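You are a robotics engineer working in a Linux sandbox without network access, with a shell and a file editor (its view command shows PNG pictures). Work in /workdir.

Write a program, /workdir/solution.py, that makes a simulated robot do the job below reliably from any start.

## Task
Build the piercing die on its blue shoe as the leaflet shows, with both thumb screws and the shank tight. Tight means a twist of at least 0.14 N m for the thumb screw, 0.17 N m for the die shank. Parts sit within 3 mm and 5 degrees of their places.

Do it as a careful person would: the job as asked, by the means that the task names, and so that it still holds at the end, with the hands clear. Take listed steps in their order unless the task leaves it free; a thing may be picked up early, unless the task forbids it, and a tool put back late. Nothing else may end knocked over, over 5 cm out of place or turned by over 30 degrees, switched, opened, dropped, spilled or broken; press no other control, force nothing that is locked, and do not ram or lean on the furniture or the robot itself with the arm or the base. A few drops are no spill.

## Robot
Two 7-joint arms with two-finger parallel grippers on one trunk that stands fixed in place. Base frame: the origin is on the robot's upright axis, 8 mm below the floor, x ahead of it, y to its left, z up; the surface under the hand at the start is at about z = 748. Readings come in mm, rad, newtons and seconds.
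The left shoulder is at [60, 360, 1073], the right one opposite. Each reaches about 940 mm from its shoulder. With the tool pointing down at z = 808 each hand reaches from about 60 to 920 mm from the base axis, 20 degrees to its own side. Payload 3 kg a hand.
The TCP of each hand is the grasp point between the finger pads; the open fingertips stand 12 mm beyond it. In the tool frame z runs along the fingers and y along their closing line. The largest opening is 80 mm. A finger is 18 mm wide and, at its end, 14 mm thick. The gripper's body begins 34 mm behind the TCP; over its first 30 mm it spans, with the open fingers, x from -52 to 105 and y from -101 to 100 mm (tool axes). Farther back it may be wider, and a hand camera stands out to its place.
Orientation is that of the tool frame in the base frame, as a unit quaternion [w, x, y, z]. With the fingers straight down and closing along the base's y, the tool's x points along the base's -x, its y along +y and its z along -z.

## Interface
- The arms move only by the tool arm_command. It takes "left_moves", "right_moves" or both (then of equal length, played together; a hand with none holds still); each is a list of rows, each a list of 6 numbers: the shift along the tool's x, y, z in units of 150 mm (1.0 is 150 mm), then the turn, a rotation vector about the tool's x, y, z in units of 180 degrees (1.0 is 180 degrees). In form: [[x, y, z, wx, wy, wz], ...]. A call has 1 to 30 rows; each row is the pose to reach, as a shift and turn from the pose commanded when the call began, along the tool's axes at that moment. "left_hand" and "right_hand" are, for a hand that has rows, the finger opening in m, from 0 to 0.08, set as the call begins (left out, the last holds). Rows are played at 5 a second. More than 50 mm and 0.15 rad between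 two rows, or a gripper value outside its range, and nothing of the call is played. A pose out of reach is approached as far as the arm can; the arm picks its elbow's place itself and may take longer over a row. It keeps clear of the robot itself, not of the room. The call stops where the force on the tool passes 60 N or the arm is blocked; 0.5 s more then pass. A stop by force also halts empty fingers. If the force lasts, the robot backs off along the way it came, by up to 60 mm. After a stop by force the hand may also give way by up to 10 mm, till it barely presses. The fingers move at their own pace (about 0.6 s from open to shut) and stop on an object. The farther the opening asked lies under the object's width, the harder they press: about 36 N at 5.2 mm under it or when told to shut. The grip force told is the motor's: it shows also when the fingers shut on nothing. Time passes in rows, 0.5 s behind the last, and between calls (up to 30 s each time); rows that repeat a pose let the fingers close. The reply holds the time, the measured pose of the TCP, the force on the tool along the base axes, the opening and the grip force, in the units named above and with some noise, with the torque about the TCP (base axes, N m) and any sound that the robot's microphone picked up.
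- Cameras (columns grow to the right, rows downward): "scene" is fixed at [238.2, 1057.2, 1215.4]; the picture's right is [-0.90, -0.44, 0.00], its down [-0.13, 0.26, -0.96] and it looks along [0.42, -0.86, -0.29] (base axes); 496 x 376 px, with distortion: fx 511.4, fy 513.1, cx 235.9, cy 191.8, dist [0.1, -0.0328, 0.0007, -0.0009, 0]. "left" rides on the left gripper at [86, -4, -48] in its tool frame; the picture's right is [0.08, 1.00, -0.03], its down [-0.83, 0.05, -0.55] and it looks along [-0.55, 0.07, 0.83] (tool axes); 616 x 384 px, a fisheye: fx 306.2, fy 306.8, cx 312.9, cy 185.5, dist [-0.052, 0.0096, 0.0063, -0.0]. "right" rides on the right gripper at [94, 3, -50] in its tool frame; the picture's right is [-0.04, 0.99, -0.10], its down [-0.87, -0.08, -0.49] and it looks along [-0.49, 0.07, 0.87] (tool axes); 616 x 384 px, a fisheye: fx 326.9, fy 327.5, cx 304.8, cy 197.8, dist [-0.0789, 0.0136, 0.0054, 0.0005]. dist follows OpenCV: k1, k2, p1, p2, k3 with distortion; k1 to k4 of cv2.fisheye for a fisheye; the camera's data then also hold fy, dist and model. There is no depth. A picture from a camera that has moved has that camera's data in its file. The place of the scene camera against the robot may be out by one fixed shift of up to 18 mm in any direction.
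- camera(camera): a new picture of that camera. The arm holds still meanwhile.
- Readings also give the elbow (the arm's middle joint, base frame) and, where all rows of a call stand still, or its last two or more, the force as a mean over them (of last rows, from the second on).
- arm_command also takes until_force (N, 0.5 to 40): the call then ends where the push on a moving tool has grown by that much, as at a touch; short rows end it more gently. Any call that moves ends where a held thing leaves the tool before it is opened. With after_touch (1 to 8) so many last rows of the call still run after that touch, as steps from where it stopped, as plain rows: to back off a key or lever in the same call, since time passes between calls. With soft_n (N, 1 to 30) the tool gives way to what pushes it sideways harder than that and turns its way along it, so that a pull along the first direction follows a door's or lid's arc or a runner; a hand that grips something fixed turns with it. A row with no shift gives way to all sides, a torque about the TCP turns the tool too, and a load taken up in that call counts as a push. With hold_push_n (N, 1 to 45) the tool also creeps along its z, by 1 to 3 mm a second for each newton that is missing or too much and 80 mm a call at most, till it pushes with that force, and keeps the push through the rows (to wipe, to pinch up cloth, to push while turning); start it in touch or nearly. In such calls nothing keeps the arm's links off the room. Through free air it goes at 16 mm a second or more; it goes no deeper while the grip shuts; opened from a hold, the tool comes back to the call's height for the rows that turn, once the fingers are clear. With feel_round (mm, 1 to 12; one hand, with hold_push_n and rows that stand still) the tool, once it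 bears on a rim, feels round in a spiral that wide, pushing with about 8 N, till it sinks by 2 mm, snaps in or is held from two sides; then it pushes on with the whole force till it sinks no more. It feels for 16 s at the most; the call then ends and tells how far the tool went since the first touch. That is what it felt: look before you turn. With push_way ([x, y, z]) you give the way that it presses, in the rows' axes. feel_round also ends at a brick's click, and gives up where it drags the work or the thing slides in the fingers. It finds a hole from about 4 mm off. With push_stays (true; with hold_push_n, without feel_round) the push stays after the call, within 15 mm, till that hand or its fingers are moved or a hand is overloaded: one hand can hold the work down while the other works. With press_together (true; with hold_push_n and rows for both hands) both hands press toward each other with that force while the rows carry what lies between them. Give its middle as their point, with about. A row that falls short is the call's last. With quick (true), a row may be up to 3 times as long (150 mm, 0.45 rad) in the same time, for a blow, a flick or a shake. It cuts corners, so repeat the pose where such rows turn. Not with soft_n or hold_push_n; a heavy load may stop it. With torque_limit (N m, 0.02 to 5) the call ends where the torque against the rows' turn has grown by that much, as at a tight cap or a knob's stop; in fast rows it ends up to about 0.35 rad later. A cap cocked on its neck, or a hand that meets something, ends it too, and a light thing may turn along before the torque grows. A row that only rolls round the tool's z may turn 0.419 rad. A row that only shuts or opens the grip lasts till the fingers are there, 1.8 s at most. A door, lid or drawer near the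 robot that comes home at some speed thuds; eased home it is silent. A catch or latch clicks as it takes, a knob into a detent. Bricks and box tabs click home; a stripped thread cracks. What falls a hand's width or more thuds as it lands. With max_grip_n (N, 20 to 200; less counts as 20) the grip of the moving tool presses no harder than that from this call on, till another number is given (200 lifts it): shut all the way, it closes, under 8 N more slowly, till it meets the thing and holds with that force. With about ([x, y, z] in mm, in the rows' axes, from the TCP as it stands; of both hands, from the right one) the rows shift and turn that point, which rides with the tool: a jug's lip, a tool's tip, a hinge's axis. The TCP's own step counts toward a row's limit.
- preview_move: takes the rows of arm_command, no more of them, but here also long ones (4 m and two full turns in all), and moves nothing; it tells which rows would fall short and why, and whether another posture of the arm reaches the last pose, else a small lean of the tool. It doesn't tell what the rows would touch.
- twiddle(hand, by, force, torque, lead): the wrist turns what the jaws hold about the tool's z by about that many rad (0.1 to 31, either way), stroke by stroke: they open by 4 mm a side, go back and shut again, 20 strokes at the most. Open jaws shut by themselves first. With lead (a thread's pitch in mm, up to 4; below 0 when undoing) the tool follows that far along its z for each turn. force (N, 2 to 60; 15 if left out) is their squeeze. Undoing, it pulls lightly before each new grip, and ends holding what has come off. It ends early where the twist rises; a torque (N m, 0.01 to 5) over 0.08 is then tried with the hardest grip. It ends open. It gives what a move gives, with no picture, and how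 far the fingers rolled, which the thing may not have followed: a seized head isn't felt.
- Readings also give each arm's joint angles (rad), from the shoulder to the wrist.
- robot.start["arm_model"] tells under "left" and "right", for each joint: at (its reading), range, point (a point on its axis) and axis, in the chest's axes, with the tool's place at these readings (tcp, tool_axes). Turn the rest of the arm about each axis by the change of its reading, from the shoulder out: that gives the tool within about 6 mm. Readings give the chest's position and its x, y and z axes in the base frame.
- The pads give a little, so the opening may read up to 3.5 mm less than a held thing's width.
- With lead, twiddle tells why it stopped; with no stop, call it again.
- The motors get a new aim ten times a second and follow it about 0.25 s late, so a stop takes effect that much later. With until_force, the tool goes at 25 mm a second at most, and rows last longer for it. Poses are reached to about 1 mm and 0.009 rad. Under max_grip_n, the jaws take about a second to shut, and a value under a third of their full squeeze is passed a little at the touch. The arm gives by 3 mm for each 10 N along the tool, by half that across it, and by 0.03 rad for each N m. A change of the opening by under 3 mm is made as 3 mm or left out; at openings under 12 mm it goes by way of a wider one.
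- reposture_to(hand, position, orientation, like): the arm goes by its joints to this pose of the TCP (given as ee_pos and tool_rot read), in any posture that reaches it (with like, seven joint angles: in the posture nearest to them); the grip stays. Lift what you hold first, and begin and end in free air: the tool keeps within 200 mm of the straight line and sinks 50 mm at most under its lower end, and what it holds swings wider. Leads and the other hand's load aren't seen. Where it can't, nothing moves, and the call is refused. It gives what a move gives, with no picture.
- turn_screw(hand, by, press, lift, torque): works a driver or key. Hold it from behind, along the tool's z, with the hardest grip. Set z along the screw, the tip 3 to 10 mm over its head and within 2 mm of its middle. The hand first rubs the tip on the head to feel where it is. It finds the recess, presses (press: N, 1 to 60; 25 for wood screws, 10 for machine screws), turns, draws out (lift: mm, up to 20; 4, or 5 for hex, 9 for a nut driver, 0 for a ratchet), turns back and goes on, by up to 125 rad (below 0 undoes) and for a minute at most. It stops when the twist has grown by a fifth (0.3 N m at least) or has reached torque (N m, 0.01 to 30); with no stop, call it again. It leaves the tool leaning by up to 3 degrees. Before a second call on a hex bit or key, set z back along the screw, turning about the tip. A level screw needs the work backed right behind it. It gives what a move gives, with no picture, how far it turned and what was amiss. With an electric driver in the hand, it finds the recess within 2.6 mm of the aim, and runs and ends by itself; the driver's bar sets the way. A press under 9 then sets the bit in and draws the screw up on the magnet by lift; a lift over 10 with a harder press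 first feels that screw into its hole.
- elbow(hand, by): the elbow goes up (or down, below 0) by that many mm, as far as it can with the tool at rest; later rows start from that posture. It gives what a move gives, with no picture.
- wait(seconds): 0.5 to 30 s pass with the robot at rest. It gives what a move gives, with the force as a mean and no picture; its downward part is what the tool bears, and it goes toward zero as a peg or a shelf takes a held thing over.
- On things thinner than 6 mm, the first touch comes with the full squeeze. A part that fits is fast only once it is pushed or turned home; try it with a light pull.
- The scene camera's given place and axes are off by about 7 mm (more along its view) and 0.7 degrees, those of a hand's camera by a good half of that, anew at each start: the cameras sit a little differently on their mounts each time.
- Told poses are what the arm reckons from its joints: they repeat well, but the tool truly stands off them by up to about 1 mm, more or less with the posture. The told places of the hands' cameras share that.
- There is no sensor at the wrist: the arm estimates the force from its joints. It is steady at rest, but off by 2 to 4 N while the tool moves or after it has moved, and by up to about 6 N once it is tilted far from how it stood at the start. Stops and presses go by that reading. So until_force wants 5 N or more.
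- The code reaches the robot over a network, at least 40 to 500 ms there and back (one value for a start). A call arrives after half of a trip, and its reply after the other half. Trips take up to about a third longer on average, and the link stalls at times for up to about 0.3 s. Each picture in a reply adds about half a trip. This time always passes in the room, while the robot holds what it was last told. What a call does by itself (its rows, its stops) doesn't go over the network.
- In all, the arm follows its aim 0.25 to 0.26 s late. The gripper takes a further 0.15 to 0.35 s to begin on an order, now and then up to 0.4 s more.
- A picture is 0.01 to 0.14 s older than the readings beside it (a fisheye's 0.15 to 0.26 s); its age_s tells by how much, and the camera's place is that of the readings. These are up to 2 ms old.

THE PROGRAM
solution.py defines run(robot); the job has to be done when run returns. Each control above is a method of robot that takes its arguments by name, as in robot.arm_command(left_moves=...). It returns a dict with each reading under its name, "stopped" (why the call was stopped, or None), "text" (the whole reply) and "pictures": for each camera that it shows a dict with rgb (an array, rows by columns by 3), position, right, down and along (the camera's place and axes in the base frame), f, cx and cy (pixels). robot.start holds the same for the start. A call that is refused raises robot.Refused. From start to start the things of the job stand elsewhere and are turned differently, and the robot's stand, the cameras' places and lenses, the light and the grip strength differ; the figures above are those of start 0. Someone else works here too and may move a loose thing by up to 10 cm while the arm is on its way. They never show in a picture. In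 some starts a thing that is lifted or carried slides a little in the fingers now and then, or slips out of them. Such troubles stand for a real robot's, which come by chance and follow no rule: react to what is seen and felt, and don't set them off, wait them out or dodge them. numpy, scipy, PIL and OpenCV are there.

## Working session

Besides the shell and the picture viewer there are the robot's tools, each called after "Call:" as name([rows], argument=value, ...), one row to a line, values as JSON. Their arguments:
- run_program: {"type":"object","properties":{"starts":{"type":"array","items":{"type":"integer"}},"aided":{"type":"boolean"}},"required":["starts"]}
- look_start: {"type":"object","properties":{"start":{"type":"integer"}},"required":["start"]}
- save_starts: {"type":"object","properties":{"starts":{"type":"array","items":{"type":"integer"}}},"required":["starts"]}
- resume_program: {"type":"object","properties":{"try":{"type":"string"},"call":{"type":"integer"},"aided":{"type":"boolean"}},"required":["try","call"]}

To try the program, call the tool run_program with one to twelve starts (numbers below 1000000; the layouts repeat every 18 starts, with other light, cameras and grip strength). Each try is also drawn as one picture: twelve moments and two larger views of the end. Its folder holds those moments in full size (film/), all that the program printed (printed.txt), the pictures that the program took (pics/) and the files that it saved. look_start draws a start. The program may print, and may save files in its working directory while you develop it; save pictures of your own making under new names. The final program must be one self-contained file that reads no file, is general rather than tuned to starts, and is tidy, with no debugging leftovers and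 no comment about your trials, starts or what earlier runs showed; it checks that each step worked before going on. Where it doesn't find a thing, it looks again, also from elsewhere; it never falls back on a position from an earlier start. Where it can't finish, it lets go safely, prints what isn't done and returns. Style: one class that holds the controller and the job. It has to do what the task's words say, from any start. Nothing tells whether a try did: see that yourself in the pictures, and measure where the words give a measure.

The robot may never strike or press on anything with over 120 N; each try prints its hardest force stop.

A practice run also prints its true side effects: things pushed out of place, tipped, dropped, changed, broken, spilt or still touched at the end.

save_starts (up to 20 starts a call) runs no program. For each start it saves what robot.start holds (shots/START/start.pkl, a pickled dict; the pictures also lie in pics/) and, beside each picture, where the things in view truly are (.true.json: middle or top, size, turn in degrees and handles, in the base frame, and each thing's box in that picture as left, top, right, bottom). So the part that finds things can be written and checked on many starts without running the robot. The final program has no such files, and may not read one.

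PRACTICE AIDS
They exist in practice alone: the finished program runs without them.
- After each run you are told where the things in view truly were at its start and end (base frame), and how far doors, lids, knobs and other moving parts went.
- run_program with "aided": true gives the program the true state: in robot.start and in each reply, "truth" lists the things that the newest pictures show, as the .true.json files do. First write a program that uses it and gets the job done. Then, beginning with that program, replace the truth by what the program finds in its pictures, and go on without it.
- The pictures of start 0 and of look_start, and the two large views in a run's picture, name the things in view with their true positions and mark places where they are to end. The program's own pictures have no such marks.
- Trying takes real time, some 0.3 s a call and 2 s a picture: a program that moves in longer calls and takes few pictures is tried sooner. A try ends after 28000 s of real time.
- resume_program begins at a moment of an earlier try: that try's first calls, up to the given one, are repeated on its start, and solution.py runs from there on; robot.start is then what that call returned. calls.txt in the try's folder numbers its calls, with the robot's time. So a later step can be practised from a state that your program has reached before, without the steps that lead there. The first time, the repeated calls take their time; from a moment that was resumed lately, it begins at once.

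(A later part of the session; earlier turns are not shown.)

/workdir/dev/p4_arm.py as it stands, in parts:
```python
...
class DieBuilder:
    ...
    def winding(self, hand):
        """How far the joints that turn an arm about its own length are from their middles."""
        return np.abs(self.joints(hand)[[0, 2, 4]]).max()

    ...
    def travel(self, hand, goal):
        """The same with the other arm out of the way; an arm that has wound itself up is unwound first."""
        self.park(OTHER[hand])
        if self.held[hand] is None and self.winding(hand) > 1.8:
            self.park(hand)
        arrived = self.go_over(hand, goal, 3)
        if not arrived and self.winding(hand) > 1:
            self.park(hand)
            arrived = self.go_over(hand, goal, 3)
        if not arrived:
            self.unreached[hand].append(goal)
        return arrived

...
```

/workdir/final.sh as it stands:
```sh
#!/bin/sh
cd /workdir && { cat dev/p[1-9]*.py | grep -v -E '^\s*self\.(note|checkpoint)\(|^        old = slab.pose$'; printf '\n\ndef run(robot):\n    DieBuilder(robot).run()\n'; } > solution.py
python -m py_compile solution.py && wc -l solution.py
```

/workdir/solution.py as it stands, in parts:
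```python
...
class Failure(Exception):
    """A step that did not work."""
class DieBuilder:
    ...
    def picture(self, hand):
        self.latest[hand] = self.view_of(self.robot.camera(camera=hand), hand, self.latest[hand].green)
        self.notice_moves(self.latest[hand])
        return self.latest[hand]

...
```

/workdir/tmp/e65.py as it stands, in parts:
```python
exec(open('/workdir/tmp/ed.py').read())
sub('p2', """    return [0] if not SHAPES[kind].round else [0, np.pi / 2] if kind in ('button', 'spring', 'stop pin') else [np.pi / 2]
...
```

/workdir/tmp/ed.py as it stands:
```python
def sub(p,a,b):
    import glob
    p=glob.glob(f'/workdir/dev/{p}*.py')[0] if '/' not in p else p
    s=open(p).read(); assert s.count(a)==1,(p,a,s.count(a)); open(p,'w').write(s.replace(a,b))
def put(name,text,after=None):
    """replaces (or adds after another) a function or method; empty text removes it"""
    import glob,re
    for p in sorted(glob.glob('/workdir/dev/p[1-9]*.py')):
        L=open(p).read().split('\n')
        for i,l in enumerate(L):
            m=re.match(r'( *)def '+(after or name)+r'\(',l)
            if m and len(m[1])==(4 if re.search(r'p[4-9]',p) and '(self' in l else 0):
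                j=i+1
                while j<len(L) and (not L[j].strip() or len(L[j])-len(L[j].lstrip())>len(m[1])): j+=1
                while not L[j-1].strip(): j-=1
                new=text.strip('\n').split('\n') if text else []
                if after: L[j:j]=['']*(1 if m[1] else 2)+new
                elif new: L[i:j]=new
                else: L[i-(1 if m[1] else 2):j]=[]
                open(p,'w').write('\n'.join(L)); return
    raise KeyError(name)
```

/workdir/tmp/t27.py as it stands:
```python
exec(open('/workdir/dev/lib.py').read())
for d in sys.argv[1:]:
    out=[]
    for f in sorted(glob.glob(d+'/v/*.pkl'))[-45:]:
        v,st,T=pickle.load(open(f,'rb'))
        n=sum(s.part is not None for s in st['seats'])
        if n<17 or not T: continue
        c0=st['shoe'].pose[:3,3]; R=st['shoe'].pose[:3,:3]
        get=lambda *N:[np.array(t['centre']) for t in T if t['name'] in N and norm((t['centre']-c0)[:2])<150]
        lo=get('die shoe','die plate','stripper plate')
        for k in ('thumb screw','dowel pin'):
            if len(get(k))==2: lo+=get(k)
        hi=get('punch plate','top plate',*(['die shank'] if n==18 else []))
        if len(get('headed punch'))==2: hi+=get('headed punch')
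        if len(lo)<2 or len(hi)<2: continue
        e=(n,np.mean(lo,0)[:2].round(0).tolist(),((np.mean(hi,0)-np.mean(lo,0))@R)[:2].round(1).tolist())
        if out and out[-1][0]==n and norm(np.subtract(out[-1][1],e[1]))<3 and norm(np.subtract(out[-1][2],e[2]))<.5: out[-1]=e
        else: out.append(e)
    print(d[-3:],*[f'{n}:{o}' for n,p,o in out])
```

View /workdir/tmp/pv.png

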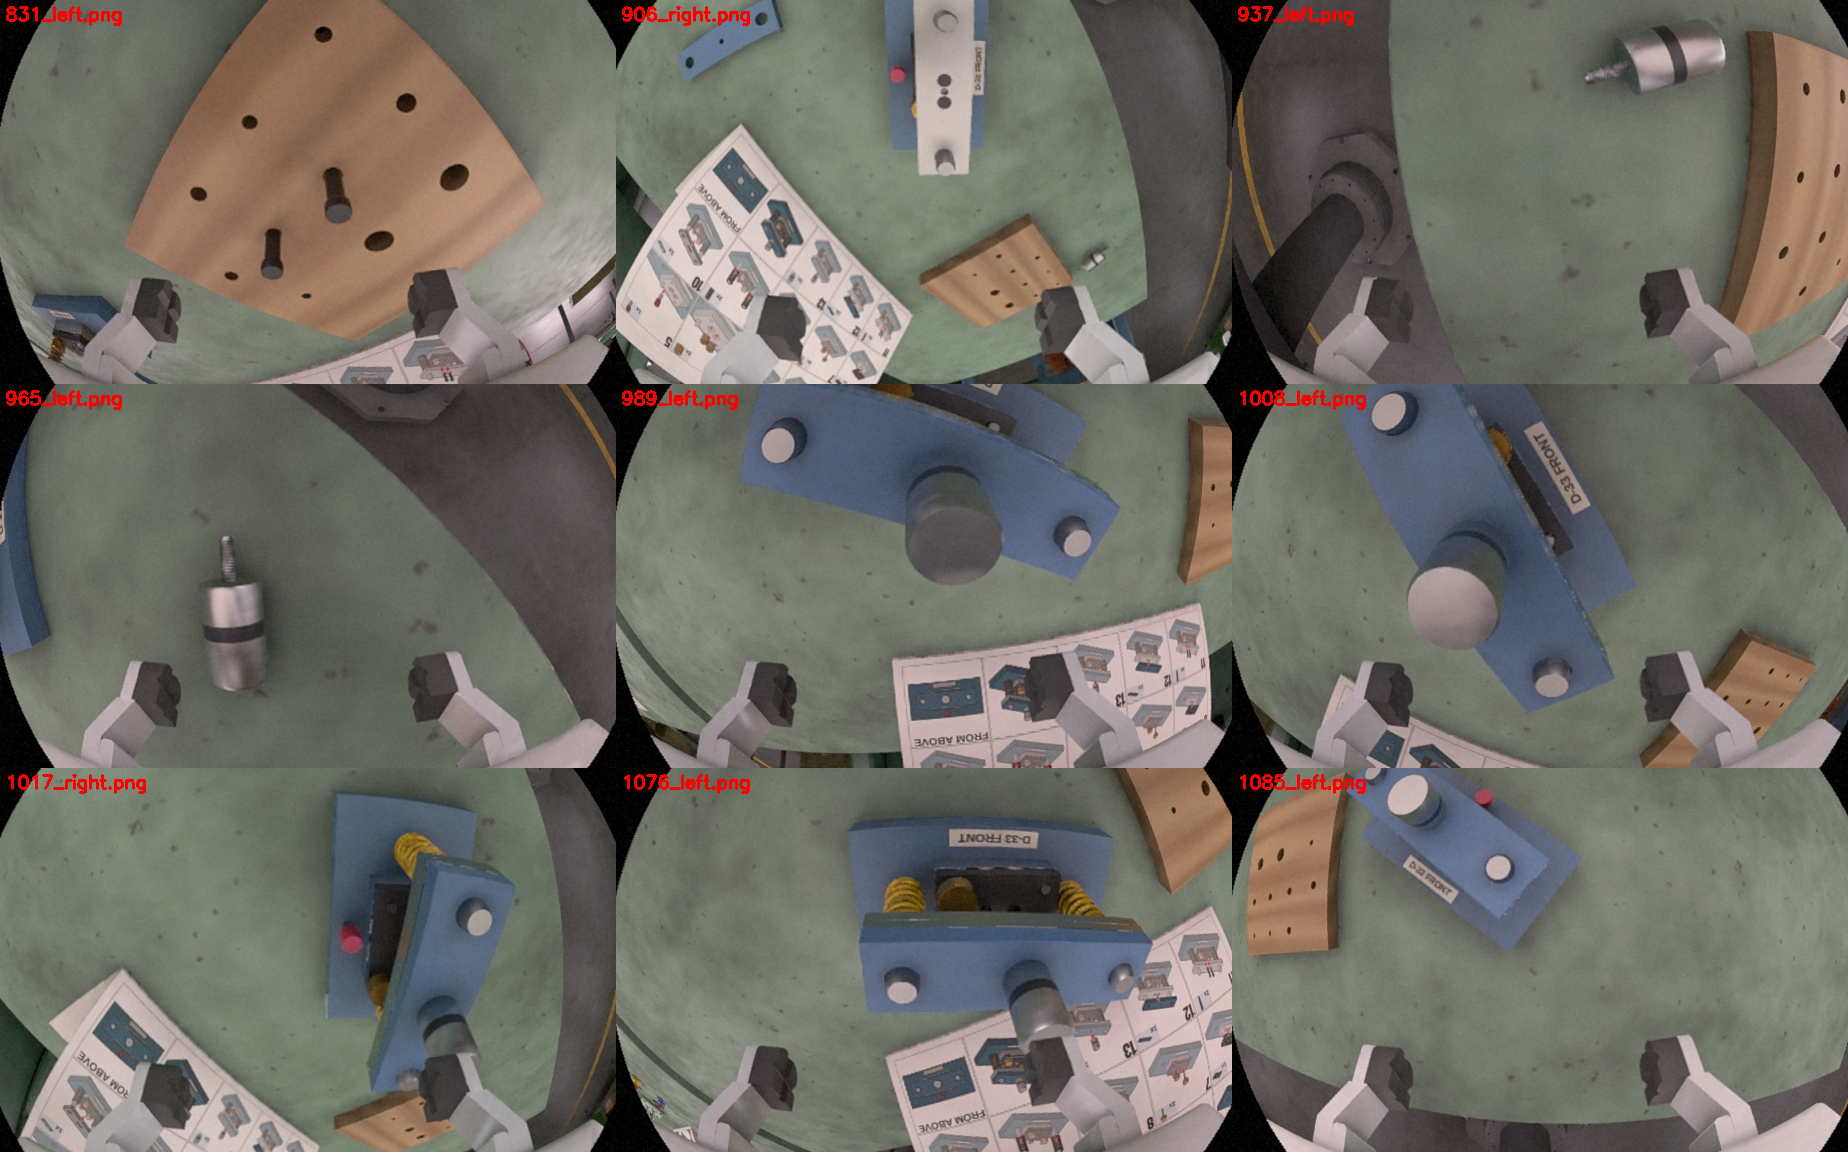

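```bash
cd /workdir && python tmp/t27.py runs/02[2456]_* | sed 's/, /,/g'
```

```text
199
200
202
203
204
206
207
209
216 17:[0.2,1.0] 17:[1.9,0.6] 17:[2.9,0.4]
217 17:[-0.6,0.4] 18:[-0.8,-0.0] 18:[0.2,-0.3] 18:[0.2,0.2]
219 17:[0.0,0.7] 18:[-1.0,1.0] 18:[0.0,0.4] 18:[-1.0,-0.8]
220 17:[-0.3,0.5] 18:[-0.9,0.9] 18:[-0.3,0.5] 18:[-0.5,0.6] 18:[-0.3,0.5] 18:[-0.8,-0.4]
221
222 17:[0.1,1.0] 18:[0.8,1.2] 18:[0.2,0.2] 18:[0.8,0.0] 18:[0.5,0.1] 18:[0.6,0.0] 18:[0.6,1.0]
223 17:[0.2,-0.2] 18:[0.8,0.1] 18:[0.5,-0.5] 18:[-0.4,-0.2] 18:[-0.5,0.4] 18:[-0.2,0.5] 18:[-0.2,0.1] 18:[-0.0,0.3]
233 17:[-0.0,0.8] 18:[0.3,1.2] 18:[-0.7,1.2] 18:[-0.1,0.5] 18:[-0.9,0.5] 18:[0.0,0.0] 18:[2.5,0.0] 18:[2.1,0.1]
234 17:[-0.7,0.4] 18:[-0.3,0.9] 18:[-0.6,0.5] 18:[-0.6,-0.1] 18:[0.3,-0.9] 18:[0.0,-0.8] 18:[3.1,0.7] 18:[2.5,0.6]
237 17:[0.0,1.2] 18:[1.0,1.0] 18:[1.0,-0.0] 18:[1.0,0.7] 18:[1.2,-0.3] 18:[1.0,-0.3] 18:[0.7,-0.3] 18:[-0.0,-0.7]
239 17:[0.3,-0.1] 18:[-0.1,0.8] 18:[0.2,-0.5] 18:[0.6,-1.4] 18:[-0.1,-1.1] 18:[0.2,-1.0] 18:[0.1,-1.0] 18:[-0.2,-1.4]
242 17:[-0.6,-0.4] 18:[-1.1,-0.7] 18:[-0.4,-0.8] 18:[-0.0,-0.9] 18:[0.5,-0.9] 18:[0.5,-0.9]
243 17:[0.9,0.9] 18:[0.3,0.8] 18:[-0.2,-0.3] 18:[0.5,0.0] 18:[0.3,-0.2] 18:[0.0,0.0] 18:[0.5,-0.2]
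244 17:[0.4,1.7] 18:[0.3,1.9] 18:[-0.0,1.5] 18:[0.4,1.5] 18:[2.7,1.7] 18:[2.2,1.4]
245 17:[-0.6,-1.0] 18:[-2.0,-0.1] 18:[-1.2,-0.5] 18:[-0.6,0.5] 18:[-0.6,-0.1] 18:[-0.6,-0.4] 18:[-0.4,-0.3] 18:[-0.4,-0.3]
246 17:[-0.2,0.4] 17:[-0.7,0.2] 18:[-0.7,0.2] 18:[-0.2,0.4] 18:[-1.4,0.5] 18:[-0.6,1.3] 18:[-0.2,0.4] 18:[-0.7,-0.1] 18:[1.5,1.5] 18:[1.9,1.1]
247 17:[-0.5,0.6] 18:[-0.6,0.8] 18:[-0.1,0.9] 18:[-0.1,0.5] 18:[-0.1,0.5] 18:[0.3,0.5] 18:[0.5,0.2] 18:[1.4,0.7]
248 17:[-0.0,1.5] 18:[-0.0,1.5] 18:[-0.7,0.5] 18:[-0.3,0.7]
249 17:[-1.9,0.7] 18:[-2.6,0.3] 18:[-2.2,0.7] 18:[-1.5,0.8] 18:[-1.0,0.5]
250 17:[0.3,2.5] 18:[0.8,2.4] 18:[0.4,1.7] 18:[0.6,1.7]
254 17:[-0.2,1.3] 18:[0.6,0.4] 18:[0.1,0.2] 18:[-0.3,-0.2] 18:[0.0,0.0]
256 17:[0.1,0.2] 18:[0.1,0.2] 18:[-0.1,-0.6] 18:[1.0,-0.3] 18:[0.4,-0.3] 18:[0.1,-0.3] 18:[0.5,-1.2]
257 17:[0.3,1.2] 18:[0.5,1.3] 18:[0.9,0.4] 18:[1.3,0.0] 18:[1.5,-0.4] 18:[1.5,-0.5] 18:[1.6,-0.7]
264 17:[0.0,0.0] 18:[-0.2,1.0] 18:[0.3,0.4] 18:[0.6,-0.4] 18:[0.2,-0.1] 18:[0.5,0.2] 18:[0.7,-0.4]
265 17:[-0.9,1.9] 17:[-1.2,2.3] 18:[-1.1,2.1] 18:[-0.8,1.1] 18:[-0.1,0.5] 18:[-0.6,0.4] 18:[-0.1,0.5]
270 17:[0.6,0.1] 18:[1.2,-0.4] 18:[0.5,-0.5] 18:[0.1,-1.1] 18:[0.7,-1.3] 18:[0.4,-0.4]
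```

```bash
cd /workdir && python - <<'E'
exec(open('/workdir/tmp/ed.py').read())
import glob
def anysub(old,new):
    fs=[f for f in glob.glob('/workdir/dev/p[1-9]*.py') if old in open(f).read()]
    assert len(fs)==1,fs
    s=open(fs[0]).read(); assert s.count(old)==1
    open(fs[0],'w').write(s.replace(old,new))
anysub("        if not arrived and self.winding(hand) > 1:\n","        if not arrived and hand not in self.parked:\n")
anysub('"""The same with the other arm out of the way; an arm that has wound itself up is unwound first."""',
       '"""The same with the other arm out of the way; an arm that is wound up or stuck starts afresh."""')
E
grep -n -A8 "def look" dev/p*.py; grep -n -A16 "def travel" dev/p*.py
```

```text
dev/p5_look.py:78:    def look(self, hand, points, **wishes):
dev/p5_look.py-79-        for _ in range(3):
dev/p5_look.py-80-            if self.travel(hand, self.viewpoint(hand, points, **wishes)):
dev/p5_look.py-81-                break
dev/p5_look.py-82-        return self.picture(hand)
dev/p4_arm.py:284:    def travel(self, hand, goal):
dev/p4_arm.py-285-        """The same with the other arm out of the way; an arm that is wound up or stuck starts afresh."""
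dev/p4_arm.py-286-        self.park(OTHER[hand])
dev/p4_arm.py-287-        if self.held[hand] is None and self.winding(hand) > 1.8:
dev/p4_arm.py-288-            self.park(hand)
dev/p4_arm.py-289-        arrived = self.go_over(hand, goal, 3)
dev/p4_arm.py-290-        if not arrived and hand not in self.parked:
dev/p4_arm.py-291-            self.park(hand)
dev/p4_arm.py-292-            arrived = self.go_over(hand, goal, 3)
dev/p4_arm.py-293-        if not arrived:
dev/p4_arm.py-294-            self.unreached[hand].append(goal)
dev/p4_arm.py-295-        return arrived
dev/p4_arm.py-296-
dev/p4_arm.py-297-    def reach(self, hand, goal):
dev/p4_arm.py-298-        if not self.travel(hand, goal):
dev/p4_arm.py-299-            raise Failure(f'the {hand} arm does not reach {goal[:3, 3].round()}')
dev/p4_arm.py-300-
```

```bash
cd /workdir && python - <<'E'
f='/workdir/dev/p5_look.py'; s=open(f).read()
old="""                break
        return self.picture(hand)
"""
new="""                return self.picture(hand)
        raise Failure(f'the {hand} arm does not bring its camera over {points.mean(0).round()}')
"""
assert s.count(old)==1
open(f,'w').write(s.replace(old,new))
E
grep -n -B2 "^# -----" solution.py | grep -A1 -B1 "measuring things"; grep -l "measuring things" dev/p*.py; head -3 dev/p3*.py | cat -A | cut -c1-60
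```

```text
432-
433:# ---------------------------------------------------------------------------- measuring things
--
dev/p3_fit.py
$
# ----------------------------------------------------------
$
```

```bash
cd /workdir && sed -i '1i\\' dev/p3_fit.py && ./final.sh && diff solution.py tmp/final_027.py; cp solution.py tmp/final_028.py; awk 'length>120' solution.py | wc -l
```

```text
2106 solution.py
433d432
< 
993c992
<         """The same with the other arm out of the way; an arm that is wound up or stuck starts afresh."""
---
>         """The same with the other arm out of the way; an arm that has wound itself up is unwound first."""
998c997
<         if not arrived and hand not in self.parked:
---
>         if not arrived and self.winding(hand) > 1:
1145,1146c1144,1145
<                 return self.picture(hand)
<         raise Failure(f'the {hand} arm does not bring its camera over {points.mean(0).round()}')
---
>                 break
>         return self.picture(hand)
0
```

Call:
run_program(starts=[1011,1017,1018,1019,1020,1021,1022,1023,1024])

```text
start 1011: the program ran to its end; ended at 2451 s after 1103 calls; force stops 0; side effects: none; picture: runs/028_start1011/film.png
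truly, at the start (base frame, mm): dowel pin middle [724.0, 238.0, 773.0], turned 41.0 degrees; guide post middle [768.0, 219.0, 809.0], turned 32.0 degrees; dowel pin middle [715.0, 195.0, 773.0], turned 64.0 degrees; guide post middle [757.0, 168.0, 809.0], turned -56.0 degrees; die plate middle [626.0, -261.0, 757.0], turned -125.0 degrees; die button middle [597.0, 51.0, 757.0], turned -37.0 degrees; die button middle [712.0, -232.0, 757.0], turned -109.0 degrees; stripper plate middle [478.0, -424.0, 755.0], turned -99.0 degrees; lift spring middle [572.0, -21.0, 780.0], turned -81.0 degrees; lift spring middle [655.0, -45.0, 780.0], turned 48.0 degrees; punch plate middle [750.0, -373.0, 756.0], turned 75.0 degrees; headed punch middle [705.0, 151.0, 775.0], turned -174.0 degrees; headed punch middle [696.0, 108.0, 775.0], turned -88.0 degrees; top plate middle [591.0, -477.0, 755.0], turned 103.0 degrees; stop pin middle [538.0, -139.0, 767.0], turned -93.0 degrees; thumb screw middle [658.0, -148.0, 760.0], turned -132.0 degrees
truly, at the end (base frame, mm): guide post middle [797.0, -200.0, 809.0], turned 7.0 degrees; guide post middle [793.0, -87.0, 809.0], turned -76.0 degrees; die plate middle [796.0, -143.0, 780.0], turned -88.0 degrees; stripper plate middle [796.0, -143.0, 792.0], turned -87.0 degrees; lift spring middle [797.0, -199.0, 802.0], turned 173.0 degrees; lift spring middle [794.0, -88.0, 802.0], turned 49.0 degrees; punch plate middle [795.0, -143.0, 839.0], turned 92.0 degrees; headed punch middle [795.0, -134.0, 824.0], turned 170.0 degrees; headed punch middle [796.0, -152.0, 824.0], turned -102.0 degrees; top plate middle [796.0, -143.0, 851.0], turned 92.0 degrees; thumb screw middle [782.0, -171.0, 790.0], turned -65.0 degrees; thumb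 screw middle [810.0, -115.0, 790.0], turned -84.0 degrees; die shank middle [795.0, -143.0, 868.0], turned 101.0 degrees
At 224 s: the spring slipped out of the fingers; trying again.
At 263 s: the spring slipped out of the fingers; trying again.
The die is built, with both thumb screws and the shank tight.

start 1017: the program ran to its end; ended at 1980 s after 972 calls; force stops 0; side effects: none; picture: runs/028_start1017/film.png
truly, at the start (base frame, mm): dowel pin middle [719.0, 310.0, 766.0], turned -101.0 degrees; guide post middle [768.0, 309.0, 804.0], turned -111.0 degrees; dowel pin middle [727.0, 265.0, 766.0], turned -97.0 degrees; guide post middle [778.0, 256.0, 804.0], turned -13.0 degrees; die plate middle [567.0, -59.0, 750.0], turned 72.0 degrees; die button middle [874.0, -37.0, 750.0], turned 53.0 degrees; die button middle [656.0, 24.0, 750.0], turned 2.0 degrees; stripper plate middle [636.0, -417.0, 748.0], turned -158.0 degrees; lift spring middle [584.0, -238.0, 773.0], turned -119.0 degrees; lift spring middle [683.0, -73.0, 773.0], turned -51.0 degrees; punch plate middle [679.0, -205.0, 749.0], turned 86.0 degrees; headed punch middle [735.0, 220.0, 768.0], turned -93.0 degrees; headed punch middle [743.0, 175.0, 768.0], turned -65.0 degrees; top plate middle [839.0, -347.0, 748.0], turned -149.0 degrees; stop pin middle [672.0, 365.0, 761.0], turned -94.0 degrees; thumb screw middle [611.0, 321.0, 753.0], turned -99.0 degrees
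truly, at the end (base frame, mm): guide post middle [794.0, 85.0, 804.0], turned -130.0 degrees; dowel pin middle [776.0, 57.0, 774.0], turned -124.0 degrees; guide post middle [782.0, -31.0, 804.0], turned -42.0 degrees; die plate middle [788.0, 27.0, 773.0], turned 83.0 degrees; stripper plate middle [788.0, 27.0, 786.0], turned -96.0 degrees; lift spring middle [781.0, -31.0, 797.0], turned -106.0 degrees; lift spring middle [793.0, 86.0, 797.0], turned -26.0 degrees; punch plate middle [788.0, 27.0, 835.0], turned 84.0 degrees; headed punch middle [789.0, 36.0, 819.0], turned -82.0 degrees; top plate middle [788.0, 27.0, 847.0], turned -96.0 degrees; thumb screw middle [769.0, 1.0, 784.0], turned -23.0 degrees; die shank middle [788.0, 27.0, 864.0], turned 130.0 degrees
The die is built, with both thumb screws and the shank tight.

start 1018: the program ran to its end; ended at 2136 s after 1079 calls; force stops 0; side effects: none; picture: runs/028_start1018/film.png
truly, at the start (base frame, mm): dowel pin middle [820.0, 189.0, 768.0], turned -56.0 degrees; guide post middle [856.0, 157.0, 805.0], turned -32.0 degrees; dowel pin middle [797.0, 151.0, 768.0], turned -164.0 degrees; guide post middle [830.0, 112.0, 805.0], turned 36.0 degrees; die plate middle [555.0, -431.0, 753.0], turned 43.0 degrees; die button middle [535.0, -267.0, 753.0], turned -2.0 degrees; die button middle [662.0, -151.0, 753.0], turned 142.0 degrees; stripper plate middle [744.0, -330.0, 750.0], turned 137.0 degrees; lift spring middle [610.0, -1.0, 776.0], turned 64.0 degrees; lift spring middle [639.0, -37.0, 776.0], turned 52.0 degrees; punch plate middle [621.0, -330.0, 752.0], turned -50.0 degrees; headed punch middle [775.0, 112.0, 771.0], turned -160.0 degrees; headed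 punch middle [752.0, 73.0, 771.0], turned 96.0 degrees; top plate middle [802.0, -450.0, 751.0], turned 4.0 degrees; stop pin middle [549.0, -135.0, 763.0], turned -90.0 degrees; thumb screw middle [696.0, -74.0, 756.0], turned 71.0 degrees
truly, at the end (base frame, mm): guide post middle [743.0, -215.0, 805.0], turned -55.0 degrees; guide post middle [768.0, -103.0, 805.0], turned 22.0 degrees; die plate middle [755.0, -159.0, 776.0], turned 77.0 degrees; stripper plate middle [755.0, -159.0, 788.0], turned 77.0 degrees; lift spring middle [768.0, -103.0, 798.0], turned 60.0 degrees; lift spring middle [744.0, -216.0, 798.0], turned 49.0 degrees; punch plate middle [756.0, -160.0, 835.0], turned -103.0 degrees; headed punch middle [754.0, -168.0, 820.0], turned 177.0 degrees; headed punch middle [758.0, -151.0, 820.0], turned 83.0 degrees; top plate middle [756.0, -160.0, 848.0], turned 77.0 degrees; thumb screw middle [735.0, -183.0, 786.0], turned 27.0 degrees; die shank middle [756.0, -160.0, 865.0], turned -60.0 degrees
The die is built, with both thumb screws and the shank tight.

start 1019: the program ran to its end; ended at 2087 s after 1064 calls; force stops 0; side effects: none; picture: runs/028_start1019/film.png
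truly, at the start (base frame, mm): dowel pin middle [778.0, 356.0, 767.0], turned 84.0 degrees; guide post middle [827.0, 349.0, 804.0], turned -34.0 degrees; dowel pin middle [782.0, 266.0, 767.0], turned 122.0 degrees; guide post middle [829.0, 296.0, 804.0], turned -77.0 degrees; die plate middle [671.0, 33.0, 751.0], turned -7.0 degrees; die button middle [707.0, -100.0, 751.0], turned -177.0 degrees; die button middle [869.0, -103.0, 751.0], turned 170.0 degrees; stripper plate middle [645.0, -374.0, 749.0], turned 114.0 degrees; lift spring middle [656.0, 110.0, 774.0], turned 156.0 degrees; lift spring middle [579.0, -194.0, 774.0], turned 168.0 degrees; punch plate middle [839.0, -249.0, 750.0], turned -161.0 degrees; headed punch middle [783.0, 221.0, 770.0], turned -52.0 degrees; headed punch middle [780.0, 311.0, 770.0], turned -163.0 degrees; top plate middle [687.0, -217.0, 749.0], turned -107.0 degrees; stop pin middle [644.0, 233.0, 762.0], turned -20.0 degrees; thumb screw middle [762.0, 126.0, 754.0], turned -175.0 degrees
truly, at the end (base frame, mm): dowel pin middle [816.0, -50.0, 775.0], turned 57.0 degrees; guide post middle [786.0, -65.0, 804.0], turned -67.0 degrees; dowel pin middle [821.0, 14.0, 775.0], turned 126.0 degrees; guide post middle [850.0, 30.0, 804.0], turned -91.0 degrees; die plate middle [818.0, -18.0, 774.0], turned -124.0 degrees; stripper plate middle [818.0, -18.0, 787.0], turned 57.0 degrees; lift spring middle [786.0, -64.0, 797.0], turned 112.0 degrees; lift spring middle [851.0, 30.0, 797.0], turned -170.0 degrees; punch plate middle [818.0, -17.0, 835.0], turned -125.0 degrees; headed punch middle [813.0, -25.0, 819.0], turned -67.0 degrees; headed punch middle [823.0, -10.0, 819.0], turned 178.0 degrees; top plate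 middle [817.0, -17.0, 847.0], turned -125.0 degrees; stop pin middle [849.0, -39.0, 773.0], turned -3.0 degrees; thumb screw middle [790.0, -33.0, 785.0], turned -85.0 degrees; thumb screw middle [847.0, -3.0, 785.0], turned -149.0 degrees; die shank middle [818.0, -17.0, 864.0], turned 26.0 degrees
The die is built, with both thumb screws and the shank tight.

start 1020: the program ran to its end; ended at 2139 s after 1067 calls; force stops 0; side effects: none; picture: runs/028_start1020/film.png
truly, at the start (base frame, mm): dowel pin middle [765.0, 153.0, 757.0], turned -63.0 degrees; guide post middle [821.0, 178.0, 795.0], turned 150.0 degrees; dowel pin middle [746.0, 63.0, 757.0], turned -94.0 degrees; guide post middle [809.0, 125.0, 795.0], turned -140.0 degrees; die plate middle [566.0, -219.0, 741.0], turned -5.0 degrees; die button middle [639.0, -166.0, 741.0], turned -108.0 degrees; die button middle [837.0, -59.0, 741.0], turned -150.0 degrees; stripper plate middle [513.0, -537.0, 739.0], turned -158.0 degrees; lift spring middle [534.0, -134.0, 765.0], turned -97.0 degrees; lift spring middle [594.0, -129.0, 765.0], turned -33.0 degrees; punch plate middle [774.0, -365.0, 740.0], turned 19.0 degrees; headed punch middle [756.0, 108.0, 760.0], turned -161.0 degrees; headed punch middle [775.0, 198.0, 760.0], turned -177.0 degrees; top plate middle [627.0, -429.0, 739.0], turned 71.0 degrees; stop pin middle [582.0, 24.0, 752.0], turned -120.0 degrees; thumb screw middle [707.0, 297.0, 744.0], turned -82.0 degrees
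truly, at the end (base frame, mm): guide post middle [758.0, -131.0, 795.0], turned 124.0 degrees; guide post middle [711.0, -239.0, 795.0], turned -161.0 degrees; die plate middle [735.0, -185.0, 765.0], turned -114.0 degrees; stripper plate middle [735.0, -185.0, 778.0], turned -114.0 degrees; lift spring middle [710.0, -239.0, 788.0], turned -102.0 degrees; lift spring middle [758.0, -132.0, 788.0], turned -28.0 degrees; punch plate middle [734.0, -186.0, 826.0], turned 66.0 degrees; headed punch middle [738.0, -177.0, 811.0], turned 177.0 degrees; headed punch middle [731.0, -194.0, 811.0], turned 163.0 degrees; top plate middle [734.0, -186.0, 839.0], turned 66.0 degrees; stop pin middle [770.0, -200.0, 764.0], turned 137.0 degrees; thumb screw middle [761.0, -165.0, 775.0], turned 169.0 degrees; thumb screw middle [709.0, -205.0, 775.0], turned 59.0 degrees; die shank middle [734.0, -186.0, 856.0], turned -134.0 degrees
At 269 s: the die plate is still in the way; trying again.
The die is built, with both thumb screws and the shank tight.

start 1021: the program ran to its end; ended at 2715 s after 1200 calls; force stops 1, the hardest at 60 N; side effects: none; picture: runs/028_start1021/film.png
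truly, at the start (base frame, mm): dowel pin middle [831.0, 212.0, 770.0], turned -53.0 degrees; guide post middle [860.0, 174.0, 805.0], turned 46.0 degrees; dowel pin middle [802.0, 179.0, 770.0], turned 113.0 degrees; guide post middle [827.0, 136.0, 805.0], turned -76.0 degrees; die plate middle [597.0, -459.0, 754.0], turned -107.0 degrees; die button middle [656.0, 171.0, 754.0], turned 39.0 degrees; die button middle [881.0, -34.0, 754.0], turned 6.0 degrees; stripper plate middle [613.0, -237.0, 752.0], turned 1.0 degrees; lift spring middle [614.0, 16.0, 777.0], turned -3.0 degrees; lift spring middle [673.0, -22.0, 777.0], turned 115.0 degrees; punch plate middle [707.0, -432.0, 753.0], turned -65.0 degrees; headed punch middle [774.0, 146.0, 772.0], turned -95.0 degrees; headed punch middle [745.0, 113.0, 772.0], turned 146.0 degrees; top plate middle [733.0, -333.0, 752.0], turned -26.0 degrees; stop pin middle [683.0, -220.0, 764.0], turned 147.0 degrees; thumb screw middle [670.0, -106.0, 757.0], turned 94.0 degrees
truly, at the end (base frame, mm): dowel pin middle [792.0, -194.0, 777.0], turned -87.0 degrees; guide post middle [772.0, -219.0, 805.0], turned 2.0 degrees; guide post middle [791.0, -109.0, 805.0], turned -112.0 degrees; die plate middle [781.0, -165.0, 777.0], turned -100.0 degrees; stripper plate middle [782.0, -164.0, 789.0], turned 80.0 degrees; lift spring middle [772.0, -219.0, 799.0], turned -13.0 degrees; lift spring middle [791.0, -110.0, 799.0], turned 123.0 degrees; punch plate middle [781.0, -164.0, 835.0], turned -100.0 degrees; headed punch middle [783.0, -156.0, 820.0], turned -123.0 degrees; top plate middle [781.0, -164.0, 847.0], turned 79.0 degrees; stop pin middle [817.0, -171.0, 776.0], turned -103.0 degrees; thumb screw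 middle [763.0, -189.0, 787.0], turned -20.0 degrees; thumb screw middle [801.0, -141.0, 787.0], turned -74.0 degrees; die shank middle [781.0, -164.0, 863.0], turned 178.0 degrees
At 766 s: the die plate is no longer where it was; trying again.
The die is built, with both thumb screws and the shank tight.

start 1022: the program ran to its end; ended at 2186 s after 1121 calls; force stops 0; side effects: none; picture: runs/028_start1022/film.png
truly, at the start (base frame, mm): dowel pin middle [690.0, 193.0, 767.0], turned -11.0 degrees; guide post middle [726.0, 276.0, 803.0], turned 30.0 degrees; dowel pin middle [684.0, 236.0, 767.0], turned -167.0 degrees; guide post middle [732.0, 225.0, 803.0], turned 171.0 degrees; die plate middle [593.0, -121.0, 752.0], turned -127.0 degrees; die button middle [595.0, -195.0, 752.0], turned -173.0 degrees; die button middle [538.0, 40.0, 752.0], turned -1.0 degrees; stripper plate middle [596.0, -333.0, 750.0], turned -53.0 degrees; lift spring middle [841.0, 23.0, 774.0], turned 132.0 degrees; lift spring middle [777.0, -378.0, 774.0], turned -178.0 degrees; punch plate middle [706.0, -269.0, 751.0], turned -78.0 degrees; headed punch middle [679.0, 280.0, 769.0], turned 101.0 degrees; headed punch middle [695.0, 150.0, 769.0], turned 35.0 degrees; top plate middle [855.0, -255.0, 750.0], turned 28.0 degrees; stop pin middle [851.0, 235.0, 762.0], turned -25.0 degrees; thumb screw middle [566.0, 152.0, 755.0], turned -106.0 degrees
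truly, at the end (base frame, mm): guide post middle [771.0, 40.0, 803.0], turned 1.0 degrees; guide post middle [752.0, -70.0, 803.0], turned 135.0 degrees; die plate middle [761.0, -17.0, 774.0], turned -99.0 degrees; stripper plate middle [761.0, -17.0, 787.0], turned -99.0 degrees; lift spring middle [751.0, -70.0, 797.0], turned 123.0 degrees; lift spring middle [771.0, 39.0, 797.0], turned -146.0 degrees; punch plate middle [762.0, -14.0, 833.0], turned -100.0 degrees; headed punch middle [763.0, -6.0, 818.0], turned 19.0 degrees; top plate middle [762.0, -14.0, 845.0], turned 81.0 degrees; thumb screw middle [742.0, -41.0, 784.0], turned -127.0 degrees; die shank middle [762.0, -14.0, 861.0], turned 48.0 degrees
At 392 s: the die plate is no longer where it was; trying again.
At 1298 s: the post does not find its seat; trying again.
At 1493 s: the spring is not in its seat; trying again.
The die is built, with both thumb screws and the shank tight.

start 1023: the program ran to its end; ended at 2042 s after 1041 calls; force stops 0; side effects: none; picture: runs/028_start1023/film.png
truly, at the start (base frame, mm): dowel pin middle [645.0, 248.0, 766.0], turned -122.0 degrees; guide post middle [658.0, 378.0, 802.0], turned 44.0 degrees; dowel pin middle [622.0, 333.0, 766.0], turned -111.0 degrees; guide post middle [672.0, 329.0, 802.0], turned -35.0 degrees; die plate middle [704.0, -93.0, 751.0], turned -86.0 degrees; die button middle [551.0, 180.0, 751.0], turned -100.0 degrees; die button middle [542.0, 124.0, 751.0], turned -60.0 degrees; stripper plate middle [721.0, -286.0, 748.0], turned 155.0 degrees; lift spring middle [670.0, 194.0, 773.0], turned 85.0 degrees; lift spring middle [884.0, 189.0, 773.0], turned -25.0 degrees; punch plate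 middle [885.0, -71.0, 750.0], turned 35.0 degrees; headed punch middle [633.0, 291.0, 768.0], turned 116.0 degrees; headed punch middle [611.0, 375.0, 768.0], turned -109.0 degrees; top plate middle [810.0, -241.0, 749.0], turned -57.0 degrees; stop pin middle [810.0, 235.0, 761.0], turned -118.0 degrees; thumb screw middle [798.0, 457.0, 753.0], turned 111.0 degrees
truly, at the end (base frame, mm): guide post middle [750.0, 167.0, 802.0], turned 14.0 degrees; dowel pin middle [822.0, 124.0, 773.0], turned -126.0 degrees; guide post middle [834.0, 92.0, 802.0], turned -54.0 degrees; die plate middle [792.0, 130.0, 773.0], turned -41.0 degrees; stripper plate middle [792.0, 131.0, 785.0], turned -42.0 degrees; lift spring middle [751.0, 167.0, 795.0], turned 71.0 degrees; lift spring middle [834.0, 93.0, 795.0], turned -67.0 degrees; punch plate middle [792.0, 130.0, 832.0], turned 137.0 degrees; headed punch middle [799.0, 124.0, 817.0], turned 101.0 degrees; headed punch middle [786.0, 136.0, 817.0], turned -135.0 degrees; top plate middle [792.0, 130.0, 844.0], turned -43.0 degrees; stop pin middle [816.0, 157.0, 772.0], turned -170.0 degrees; thumb screw middle [802.0, 101.0, 783.0], turned -50.0 degrees; thumb screw middle [782.0, 159.0, 783.0], turned -130.0 degrees; die shank middle [792.0, 130.0, 860.0], turned 131.0 degrees; drilled pin board middle [655.0, 319.0, 754.0], turned -75.0 degrees
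At 1673 s: the shank is no longer where it was; trying again.
The die is built, with both thumb screws and the shank tight.

start 1024: the program ran to its end; ended at 2231 s after 1231 calls; force stops 0; side effects: none; picture: runs/028_start1024/film.png
truly, at the start (base frame, mm): dowel pin middle [642.0, 395.0, 769.0], turned 173.0 degrees; guide post middle [690.0, 394.0, 805.0], turned 26.0 degrees; dowel pin middle [658.0, 308.0, 769.0], turned -130.0 degrees; guide post middle [700.0, 343.0, 805.0], turned 152.0 degrees; die plate middle [669.0, -138.0, 753.0], turned 159.0 degrees; die button middle [647.0, -184.0, 753.0], turned -91.0 degrees; die button middle [646.0, -31.0, 753.0], turned -78.0 degrees; stripper plate middle [618.0, 106.0, 751.0], turned -78.0 degrees; lift spring middle [895.0, 214.0, 776.0], turned 18.0 degrees; lift spring middle [757.0, -285.0, 776.0], turned -123.0 degrees; punch plate middle [801.0, -172.0, 752.0], turned -74.0 degrees; headed punch middle [650.0, 351.0, 771.0], turned -129.0 degrees; headed punch middle [667.0, 264.0, 771.0], turned -97.0 degrees; top plate middle [860.0, -120.0, 751.0], turned -82.0 degrees; stop pin middle [734.0, 223.0, 763.0], turned -14.0 degrees; thumb screw middle [705.0, 115.0, 756.0], turned -92.0 degrees
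truly, at the end (base frame, mm): guide post middle [774.0, 163.0, 805.0], turned 0.0 degrees; dowel pin middle [766.0, 131.0, 776.0], turned -135.0 degrees; guide post middle [796.0, 52.0, 805.0], turned 113.0 degrees; die plate middle [786.0, 107.0, 776.0], turned -79.0 degrees; stripper plate middle [787.0, 107.0, 788.0], turned -79.0 degrees; lift spring middle [796.0, 53.0, 798.0], turned -10.0 degrees; lift spring middle [775.0, 162.0, 798.0], turned -90.0 degrees; punch plate middle [785.0, 107.0, 835.0], turned -79.0 degrees; headed punch middle [783.0, 116.0, 820.0], turned -148.0 degrees; headed punch middle [787.0, 98.0, 820.0], turned -118.0 degrees; top plate middle [785.0, 107.0, 847.0], turned -79.0 degrees; thumb screw middle [795.0, 137.0, 786.0], turned -137.0 degrees; thumb screw middle [776.0, 77.0, 786.0], turned -163.0 degrees; die shank middle [785.0, 107.0, 864.0], turned -123.0 degrees; drilled pin board middle [682.0, 335.0, 757.0], turned -79.0 degrees
At 657 s: the button stands 13 mm proud; trying again.
At 686 s: the button stands 12 mm proud; trying again.
At 705 s: the button is no longer where it was; trying again.
At 952 s: the screw slipped out of the fingers; trying again.
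At 1527 s: the top plate is still in the way; trying again.
The die is built, with both thumb screws and the shank tight.
```

```bash
cd /workdir && cat dev/lib.py && ls dev && cat build.sh && sed -n 1,200p dev/debug.py 2>/dev/null | head -120
```

```text
import sys, glob, pickle, os, json
import numpy as np, cv2
from types import SimpleNamespace as Record
np.set_printoptions(precision=2, suppress=True, linewidth=200)
src = ''.join(open(f).read() for f in sorted(glob.glob('/workdir/dev/p[1-9]*.py')))
exec(src, globals())
sys.path.insert(0, '/workdir/dev')
from sheet import sheet
_G = {}
def load(path, correction=None):
    d, state, truth = pickle.load(open(path, 'rb'))
    v = Record(**d); v.rgb = cv2.imdecode(v.rgb, 1)
    if correction is not None: v.camera = calibrated(v, correction[v.hand]) if correction[v.hand] is not None else v.told
    elif state['correction'][v.hand] is None: v.camera = v.told
    v.shades, v.grain = shades(v.rgb)
    v.free = free_of_hand(v, v.gap)
    if not hasattr(v, 'green'):
        key = os.path.dirname(path), v.hand
        if key not in _G:
            for f in sorted(glob.glob(key[0] + '/*.pkl'))[2::4]:
                w = Record(**pickle.load(open(f, 'rb'))[0])
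                if w.hand == v.hand: w.rgb = cv2.imdecode(w.rgb, 1); w.free = free_of_hand(w, w.gap); _G[key] = bench_green(w); break
        v.green = _G[key]
    v.colours = {k: np.float16(x) for k, x in colours(v).items()}; v.state = state; v.truth = truth
    return v
def load_run(d, final=True):
    files = sorted(glob.glob(d + '/v/*.pkl'))
    st = pickle.load(open(files[-1], 'rb'))[1]
    return [load(f, st['correction'] if final else None) for f in files], Record(**st)
def ortho(v, pose, hx, hy, res=0.4):
    xs = np.arange(-hx, hx, res); ys = np.arange(hy, -hy, -res)
    g = np.stack(list(np.meshgrid(xs, ys)) + [np.zeros((len(ys), len(xs)))], -1)
    return sample(v.rgb, project(v, g @ pose[:3, :3].T + pose[:3, 3]))
NAMES = {'dowel pin': 'dowel', 'guide post': 'post', 'die plate': 'die plate', 'die button': 'button', 'stripper plate': 'stripper',
         'lift spring': 'spring', 'punch plate': 'punch plate', 'headed punch': 'punch', 'top plate': 'top plate', 'stop pin': 'stop pin', 'thumb screw': 'screw', 'die shank': 'shank'}
import collections; NAMES = collections.defaultdict(lambda: 'other', NAMES)
def truths(views):
    out = {}
    for v in views:
        t = v.truth
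        if isinstance(t, dict): t = t.get('things', t)
        for x in t or []:
            out[(x['name'], tuple(np.round(np.array(x['centre'][:2]) / 6)))] = x
    res = []
    for x in out.values():
        if not any(y['name'] == x['name'] and norm(np.array(y['centre']) - x['centre']) < 4 for y in res): res.append(x)
    return res
def crop(v, kind, pose, scale, size=250, draw=True, margin=1.15, edges=None):
    shape = SHAPES[kind]
    eye = placed(np.linalg.inv(pose), v.camera[:3, 3]) / scale
    pts = (turned_outline(shape, eye) if shape.round else slab_outline(shape))[0]
    px = project(v, placed(pose, pts * scale))
    c = (px.max(0) + px.min(0)) / 2; z = size / (max(np.ptp(px, axis=0)) * margin + 12)
    M = np.array([[z, 0, size / 2 - z * c[0]], [0, z, size / 2 - z * c[1]]])
    rgb = (255 * (v.rgb / 255.) ** 0.7 * (0.75 + 0.25 * v.free[..., None])).astype('uint8')
    im = cv2.warpAffine(rgb, M, (size, size), flags=cv2.INTER_CUBIC)
    if draw:
        for p in px * z + M[:, 2]: cv2.circle(im, tuple((p * 16).round().astype(int)), 12, (255, 0, 255), -1, cv2.LINE_AA, 4)
    if edges is not None:
        for p in edges.pixels * z + M[:, 2]: cv2.circle(im, tuple((p * 16).round().astype(int)), 10, (0, 255, 255), -1, cv2.LINE_AA, 4)
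    return im
def closes(d):
    out = {}
    for l in open(d + '/log.txt'):
        if ' close ' in l:
            n, i = map(int, l.split()[-2:]); out.setdefault(i, []).append(load(f'{d}/v/{n:04d}.pkl'))
    return out
def restore(d, n=None, verbose=False):
    files = sorted(glob.glob(f'{d}/c/*.pkl'))
    f = (files[0] if files else sorted(glob.glob(d + '/v/*.pkl'))[-1]) if n is None else f'{d}/v/{n:04d}.pkl' if os.path.exists(f'{d}/v/{n:04d}.pkl') else f'{d}/c/{n:04d}.pkl'
    state = pickle.load(open(f, 'rb'))[1]
    for p in state['parts']:
        for k, x in dict(ground='bench', missed=False, last=None, width=None).items(): vars(p).setdefault(k, x)
        if not isinstance(p.ground, list): p.ground = ['wood'] if p.ground is None else [] if p.ground == 'bench' else [p.ground]
    b = DieBuilder.__new__(DieBuilder); vars(b).update(state); b.note = print if verbose else (lambda *a: None)
    b.latest = {}
    for f in sorted(glob.glob(d + '/v/*.pkl'))[:5:4]:
        v = load(f, b.correction); b.latest[v.hand] = v
    return b
def hand_truth(d):
    """per held picture: truth centre minus believed centre (tool axes), truth tilt minus believed tilt"""
    out = []
    for f in sorted(glob.glob(d + '/v/*.pkl')):
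        v, st, T = pickle.load(open(f, 'rb')); part = st['held'][v['hand']]
        if part is None or not T: continue
        pose = v['tool'] @ part.grip; c = placed(pose, (0, 0, -SHAPES[part.kind].length * st['scale'] / 2))
        t = min(T, key=lambda t: norm(t['centre'] - c))
        if norm(t['centre'] - c) < 25: out.append((v['n'], part.kind, (t['centre'] - c) @ v['tool'][:3, :3], t['tilt'] - np.degrees(np.arccos(pose[2, 2].clip(-1, 1)))))
    return out
def draw_map(b, extra=(), lo=(430, -620), hi=(1060, 620), z=0.8):
    im = np.full((int((hi[0] - lo[0]) * z), int((hi[1] - lo[1]) * z), 3), 255, np.uint8)
    px = lambda p: np.c_[(hi[1] - p[:, 1]) * z, (hi[0] - p[:, 0]) * z].round().astype(np.int32)
    cv2.polylines(im, [px(b.bench)], True, (0, 160, 0))
    for t in b.things:
        if t.pose is None: continue
        for x, y, yaw, hx, hy, r, top in prisms(t.kind, t.pose, b.scale)[:1 if t.kind == 'leaflet' else 9]:
            ring = (rim(hx, hy, 30)[:, None] + circle(r, 12)).reshape(-1, 3)
            cv2.polylines(im, [cv2.convexHull(px(placed(frame(spin(yaw), (x, y, 0)), ring)))], True, (0, 0, 0), 1, cv2.LINE_AA)
        if t.kind not in ('dowel', 'punch'): cv2.putText(im, t.kind[:7], tuple(px(t.pose[None, :3, 3])[0] + (10, 0)), 0, 0.35, (200, 0, 0), 1, cv2.LINE_AA)
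    for h in HANDS: cv2.circle(im, tuple(px(b.shoulder[h][None])[0]), int(755 * z), (150, 150, 255))
    for p in extra: cv2.polylines(im, [px(p)], True, (0, 0, 255))
    return im
base.py
ctl.py
debug.py
lib.py
p1_geometry.py
p2_vision.py
p3_fit.py
p4_arm.py
p5_look.py
p6_survey.py
p7_grip.py
p8_room.py
p9_job.py
sheet.py
t_close.py
t_job.py
t_post.py
t_slip.py
t_survey.py
t_tw.py
#!/bin/sh
# usage: build.sh test_file [run_dir call]
cd /workdir && cat dev/p[1-9]*.py dev/debug.py dev/$1 > solution.py
if [ -n "$2" ]; then python -c "
import base64,zlib,sys
print('RESUME =',base64.b64encode(zlib.compress(open('runs/$2/c/%04d.pkl'%$3,'rb').read())))" >> solution.py; fi
python -m py_compile solution.py && wc -l solution.py

# ======== debug harness (not in the final file)
import pickle, time, traceback
np.set_printoptions(precision=2, suppress=True, linewidth=200)
_LOG = open('log.txt', 'w'); _T0 = time.time()
def _fmt(a):
    if isinstance(a, (float, np.floating)): return f'{a:.3f}'
    return str(a)
def _note(self, *a):
    print(f'[{self.robot.n} t{self.reading["time"]:.0f} r{time.time()-_T0:.0f}]', *map(_fmt, a), file=_LOG, flush=True)
DieBuilder.note = _note
class Spy:
    def __init__(s, robot):
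        s.r = robot; s.start = robot.start; s.Refused = robot.Refused; s.n = 0; s.truth = robot.start.get('truth')
        s.f = open('trace.txt', 'w')
    def __getattr__(s, name):
        def call(**kw):
            r = getattr(s.r, name)(**kw); s.n += 1
            if 'truth' in r: s.truth = r['truth']
            if isinstance(s.truth, dict): s.truth = s.truth.get('things')
            h = kw.get('hand') or ('left' if 'left_moves' in kw else 'right')
            o = {k: (len(v) if k.endswith('moves') else v) for k, v in kw.items()}
            extra = [l for l in r['text'].split('\n') if l.split(':')[0] not in s.start and 'joints allow' not in l and 'mean force' not in l and 'so far' not in l]
            st = '' if name in ('camera', 'preview_move') else f"t{r['time']} {r[h+'_ee_pos']} F{r[h+'_contact_force']} M{r[h+'_moment']} gap {r[h+'_finger_gap']} {r[h+'_gripper_force']} q7 {r[h+'_joint angles'][6]}"
            print(s.n, name, o, st, ' | '.join(e[:230] for e in extra), file=s.f, flush=True)
            return r
        return call
_picture = DieBuilder.picture
def _pic(self, hand):
    v = _picture(self, hand); v.n = self.robot.n
    import os; os.makedirs('v', exist_ok=True)
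    state = {k: x for k, x in vars(self).items() if k not in ('robot', 'latest')}
    d = {k: x for k, x in vars(v).items() if k not in ('free', 'shades', 'colours')}
    d['rgb'] = cv2.imencode('.png', v.rgb)[1]
    pickle.dump((d, state, self.robot.truth), open(f'v/{v.n:04d}.pkl', 'wb'))
    return v
DieBuilder.picture = _pic

def _checkpoint(self, name):
    import os; os.makedirs('c', exist_ok=True)
    state = {k: x for k, x in vars(self).items() if k not in ('robot', 'latest')}
    pickle.dump((self.robot.n, state), open(f'c/{self.robot.n:04d}.pkl', 'wb'))
    self.note('CHECKPOINT', name)
DieBuilder.checkpoint = _checkpoint
def _restore(robot, blob):
    import base64, zlib
    n, state = pickle.loads(zlib.decompress(base64.b64decode(blob)))
    b = DieBuilder.__new__(DieBuilder); vars(b).update(state)
    b.robot = Spy(robot); b.robot.n = n; b.robot.start = state['reading']; b.latest = {}
    for h in HANDS: b.picture(h)
    return b
RESUME = None
def _spy_on(self, hand, seat):
    self.picture(hand)
    return [(t['name'][:5], t['centre'][:2], round(t['foot_top_z'][1] - seat.part.pose[2, 3], 1), t['yaw']) for t in self.robot.truth or [] if (seat.kind in t['name'] and norm(np.array(t['centre'][:2]) - seat.part.pose[:2, 3]) < 15) or seat.base in t['name']]
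DieBuilder.spy_on = _spy_on
```

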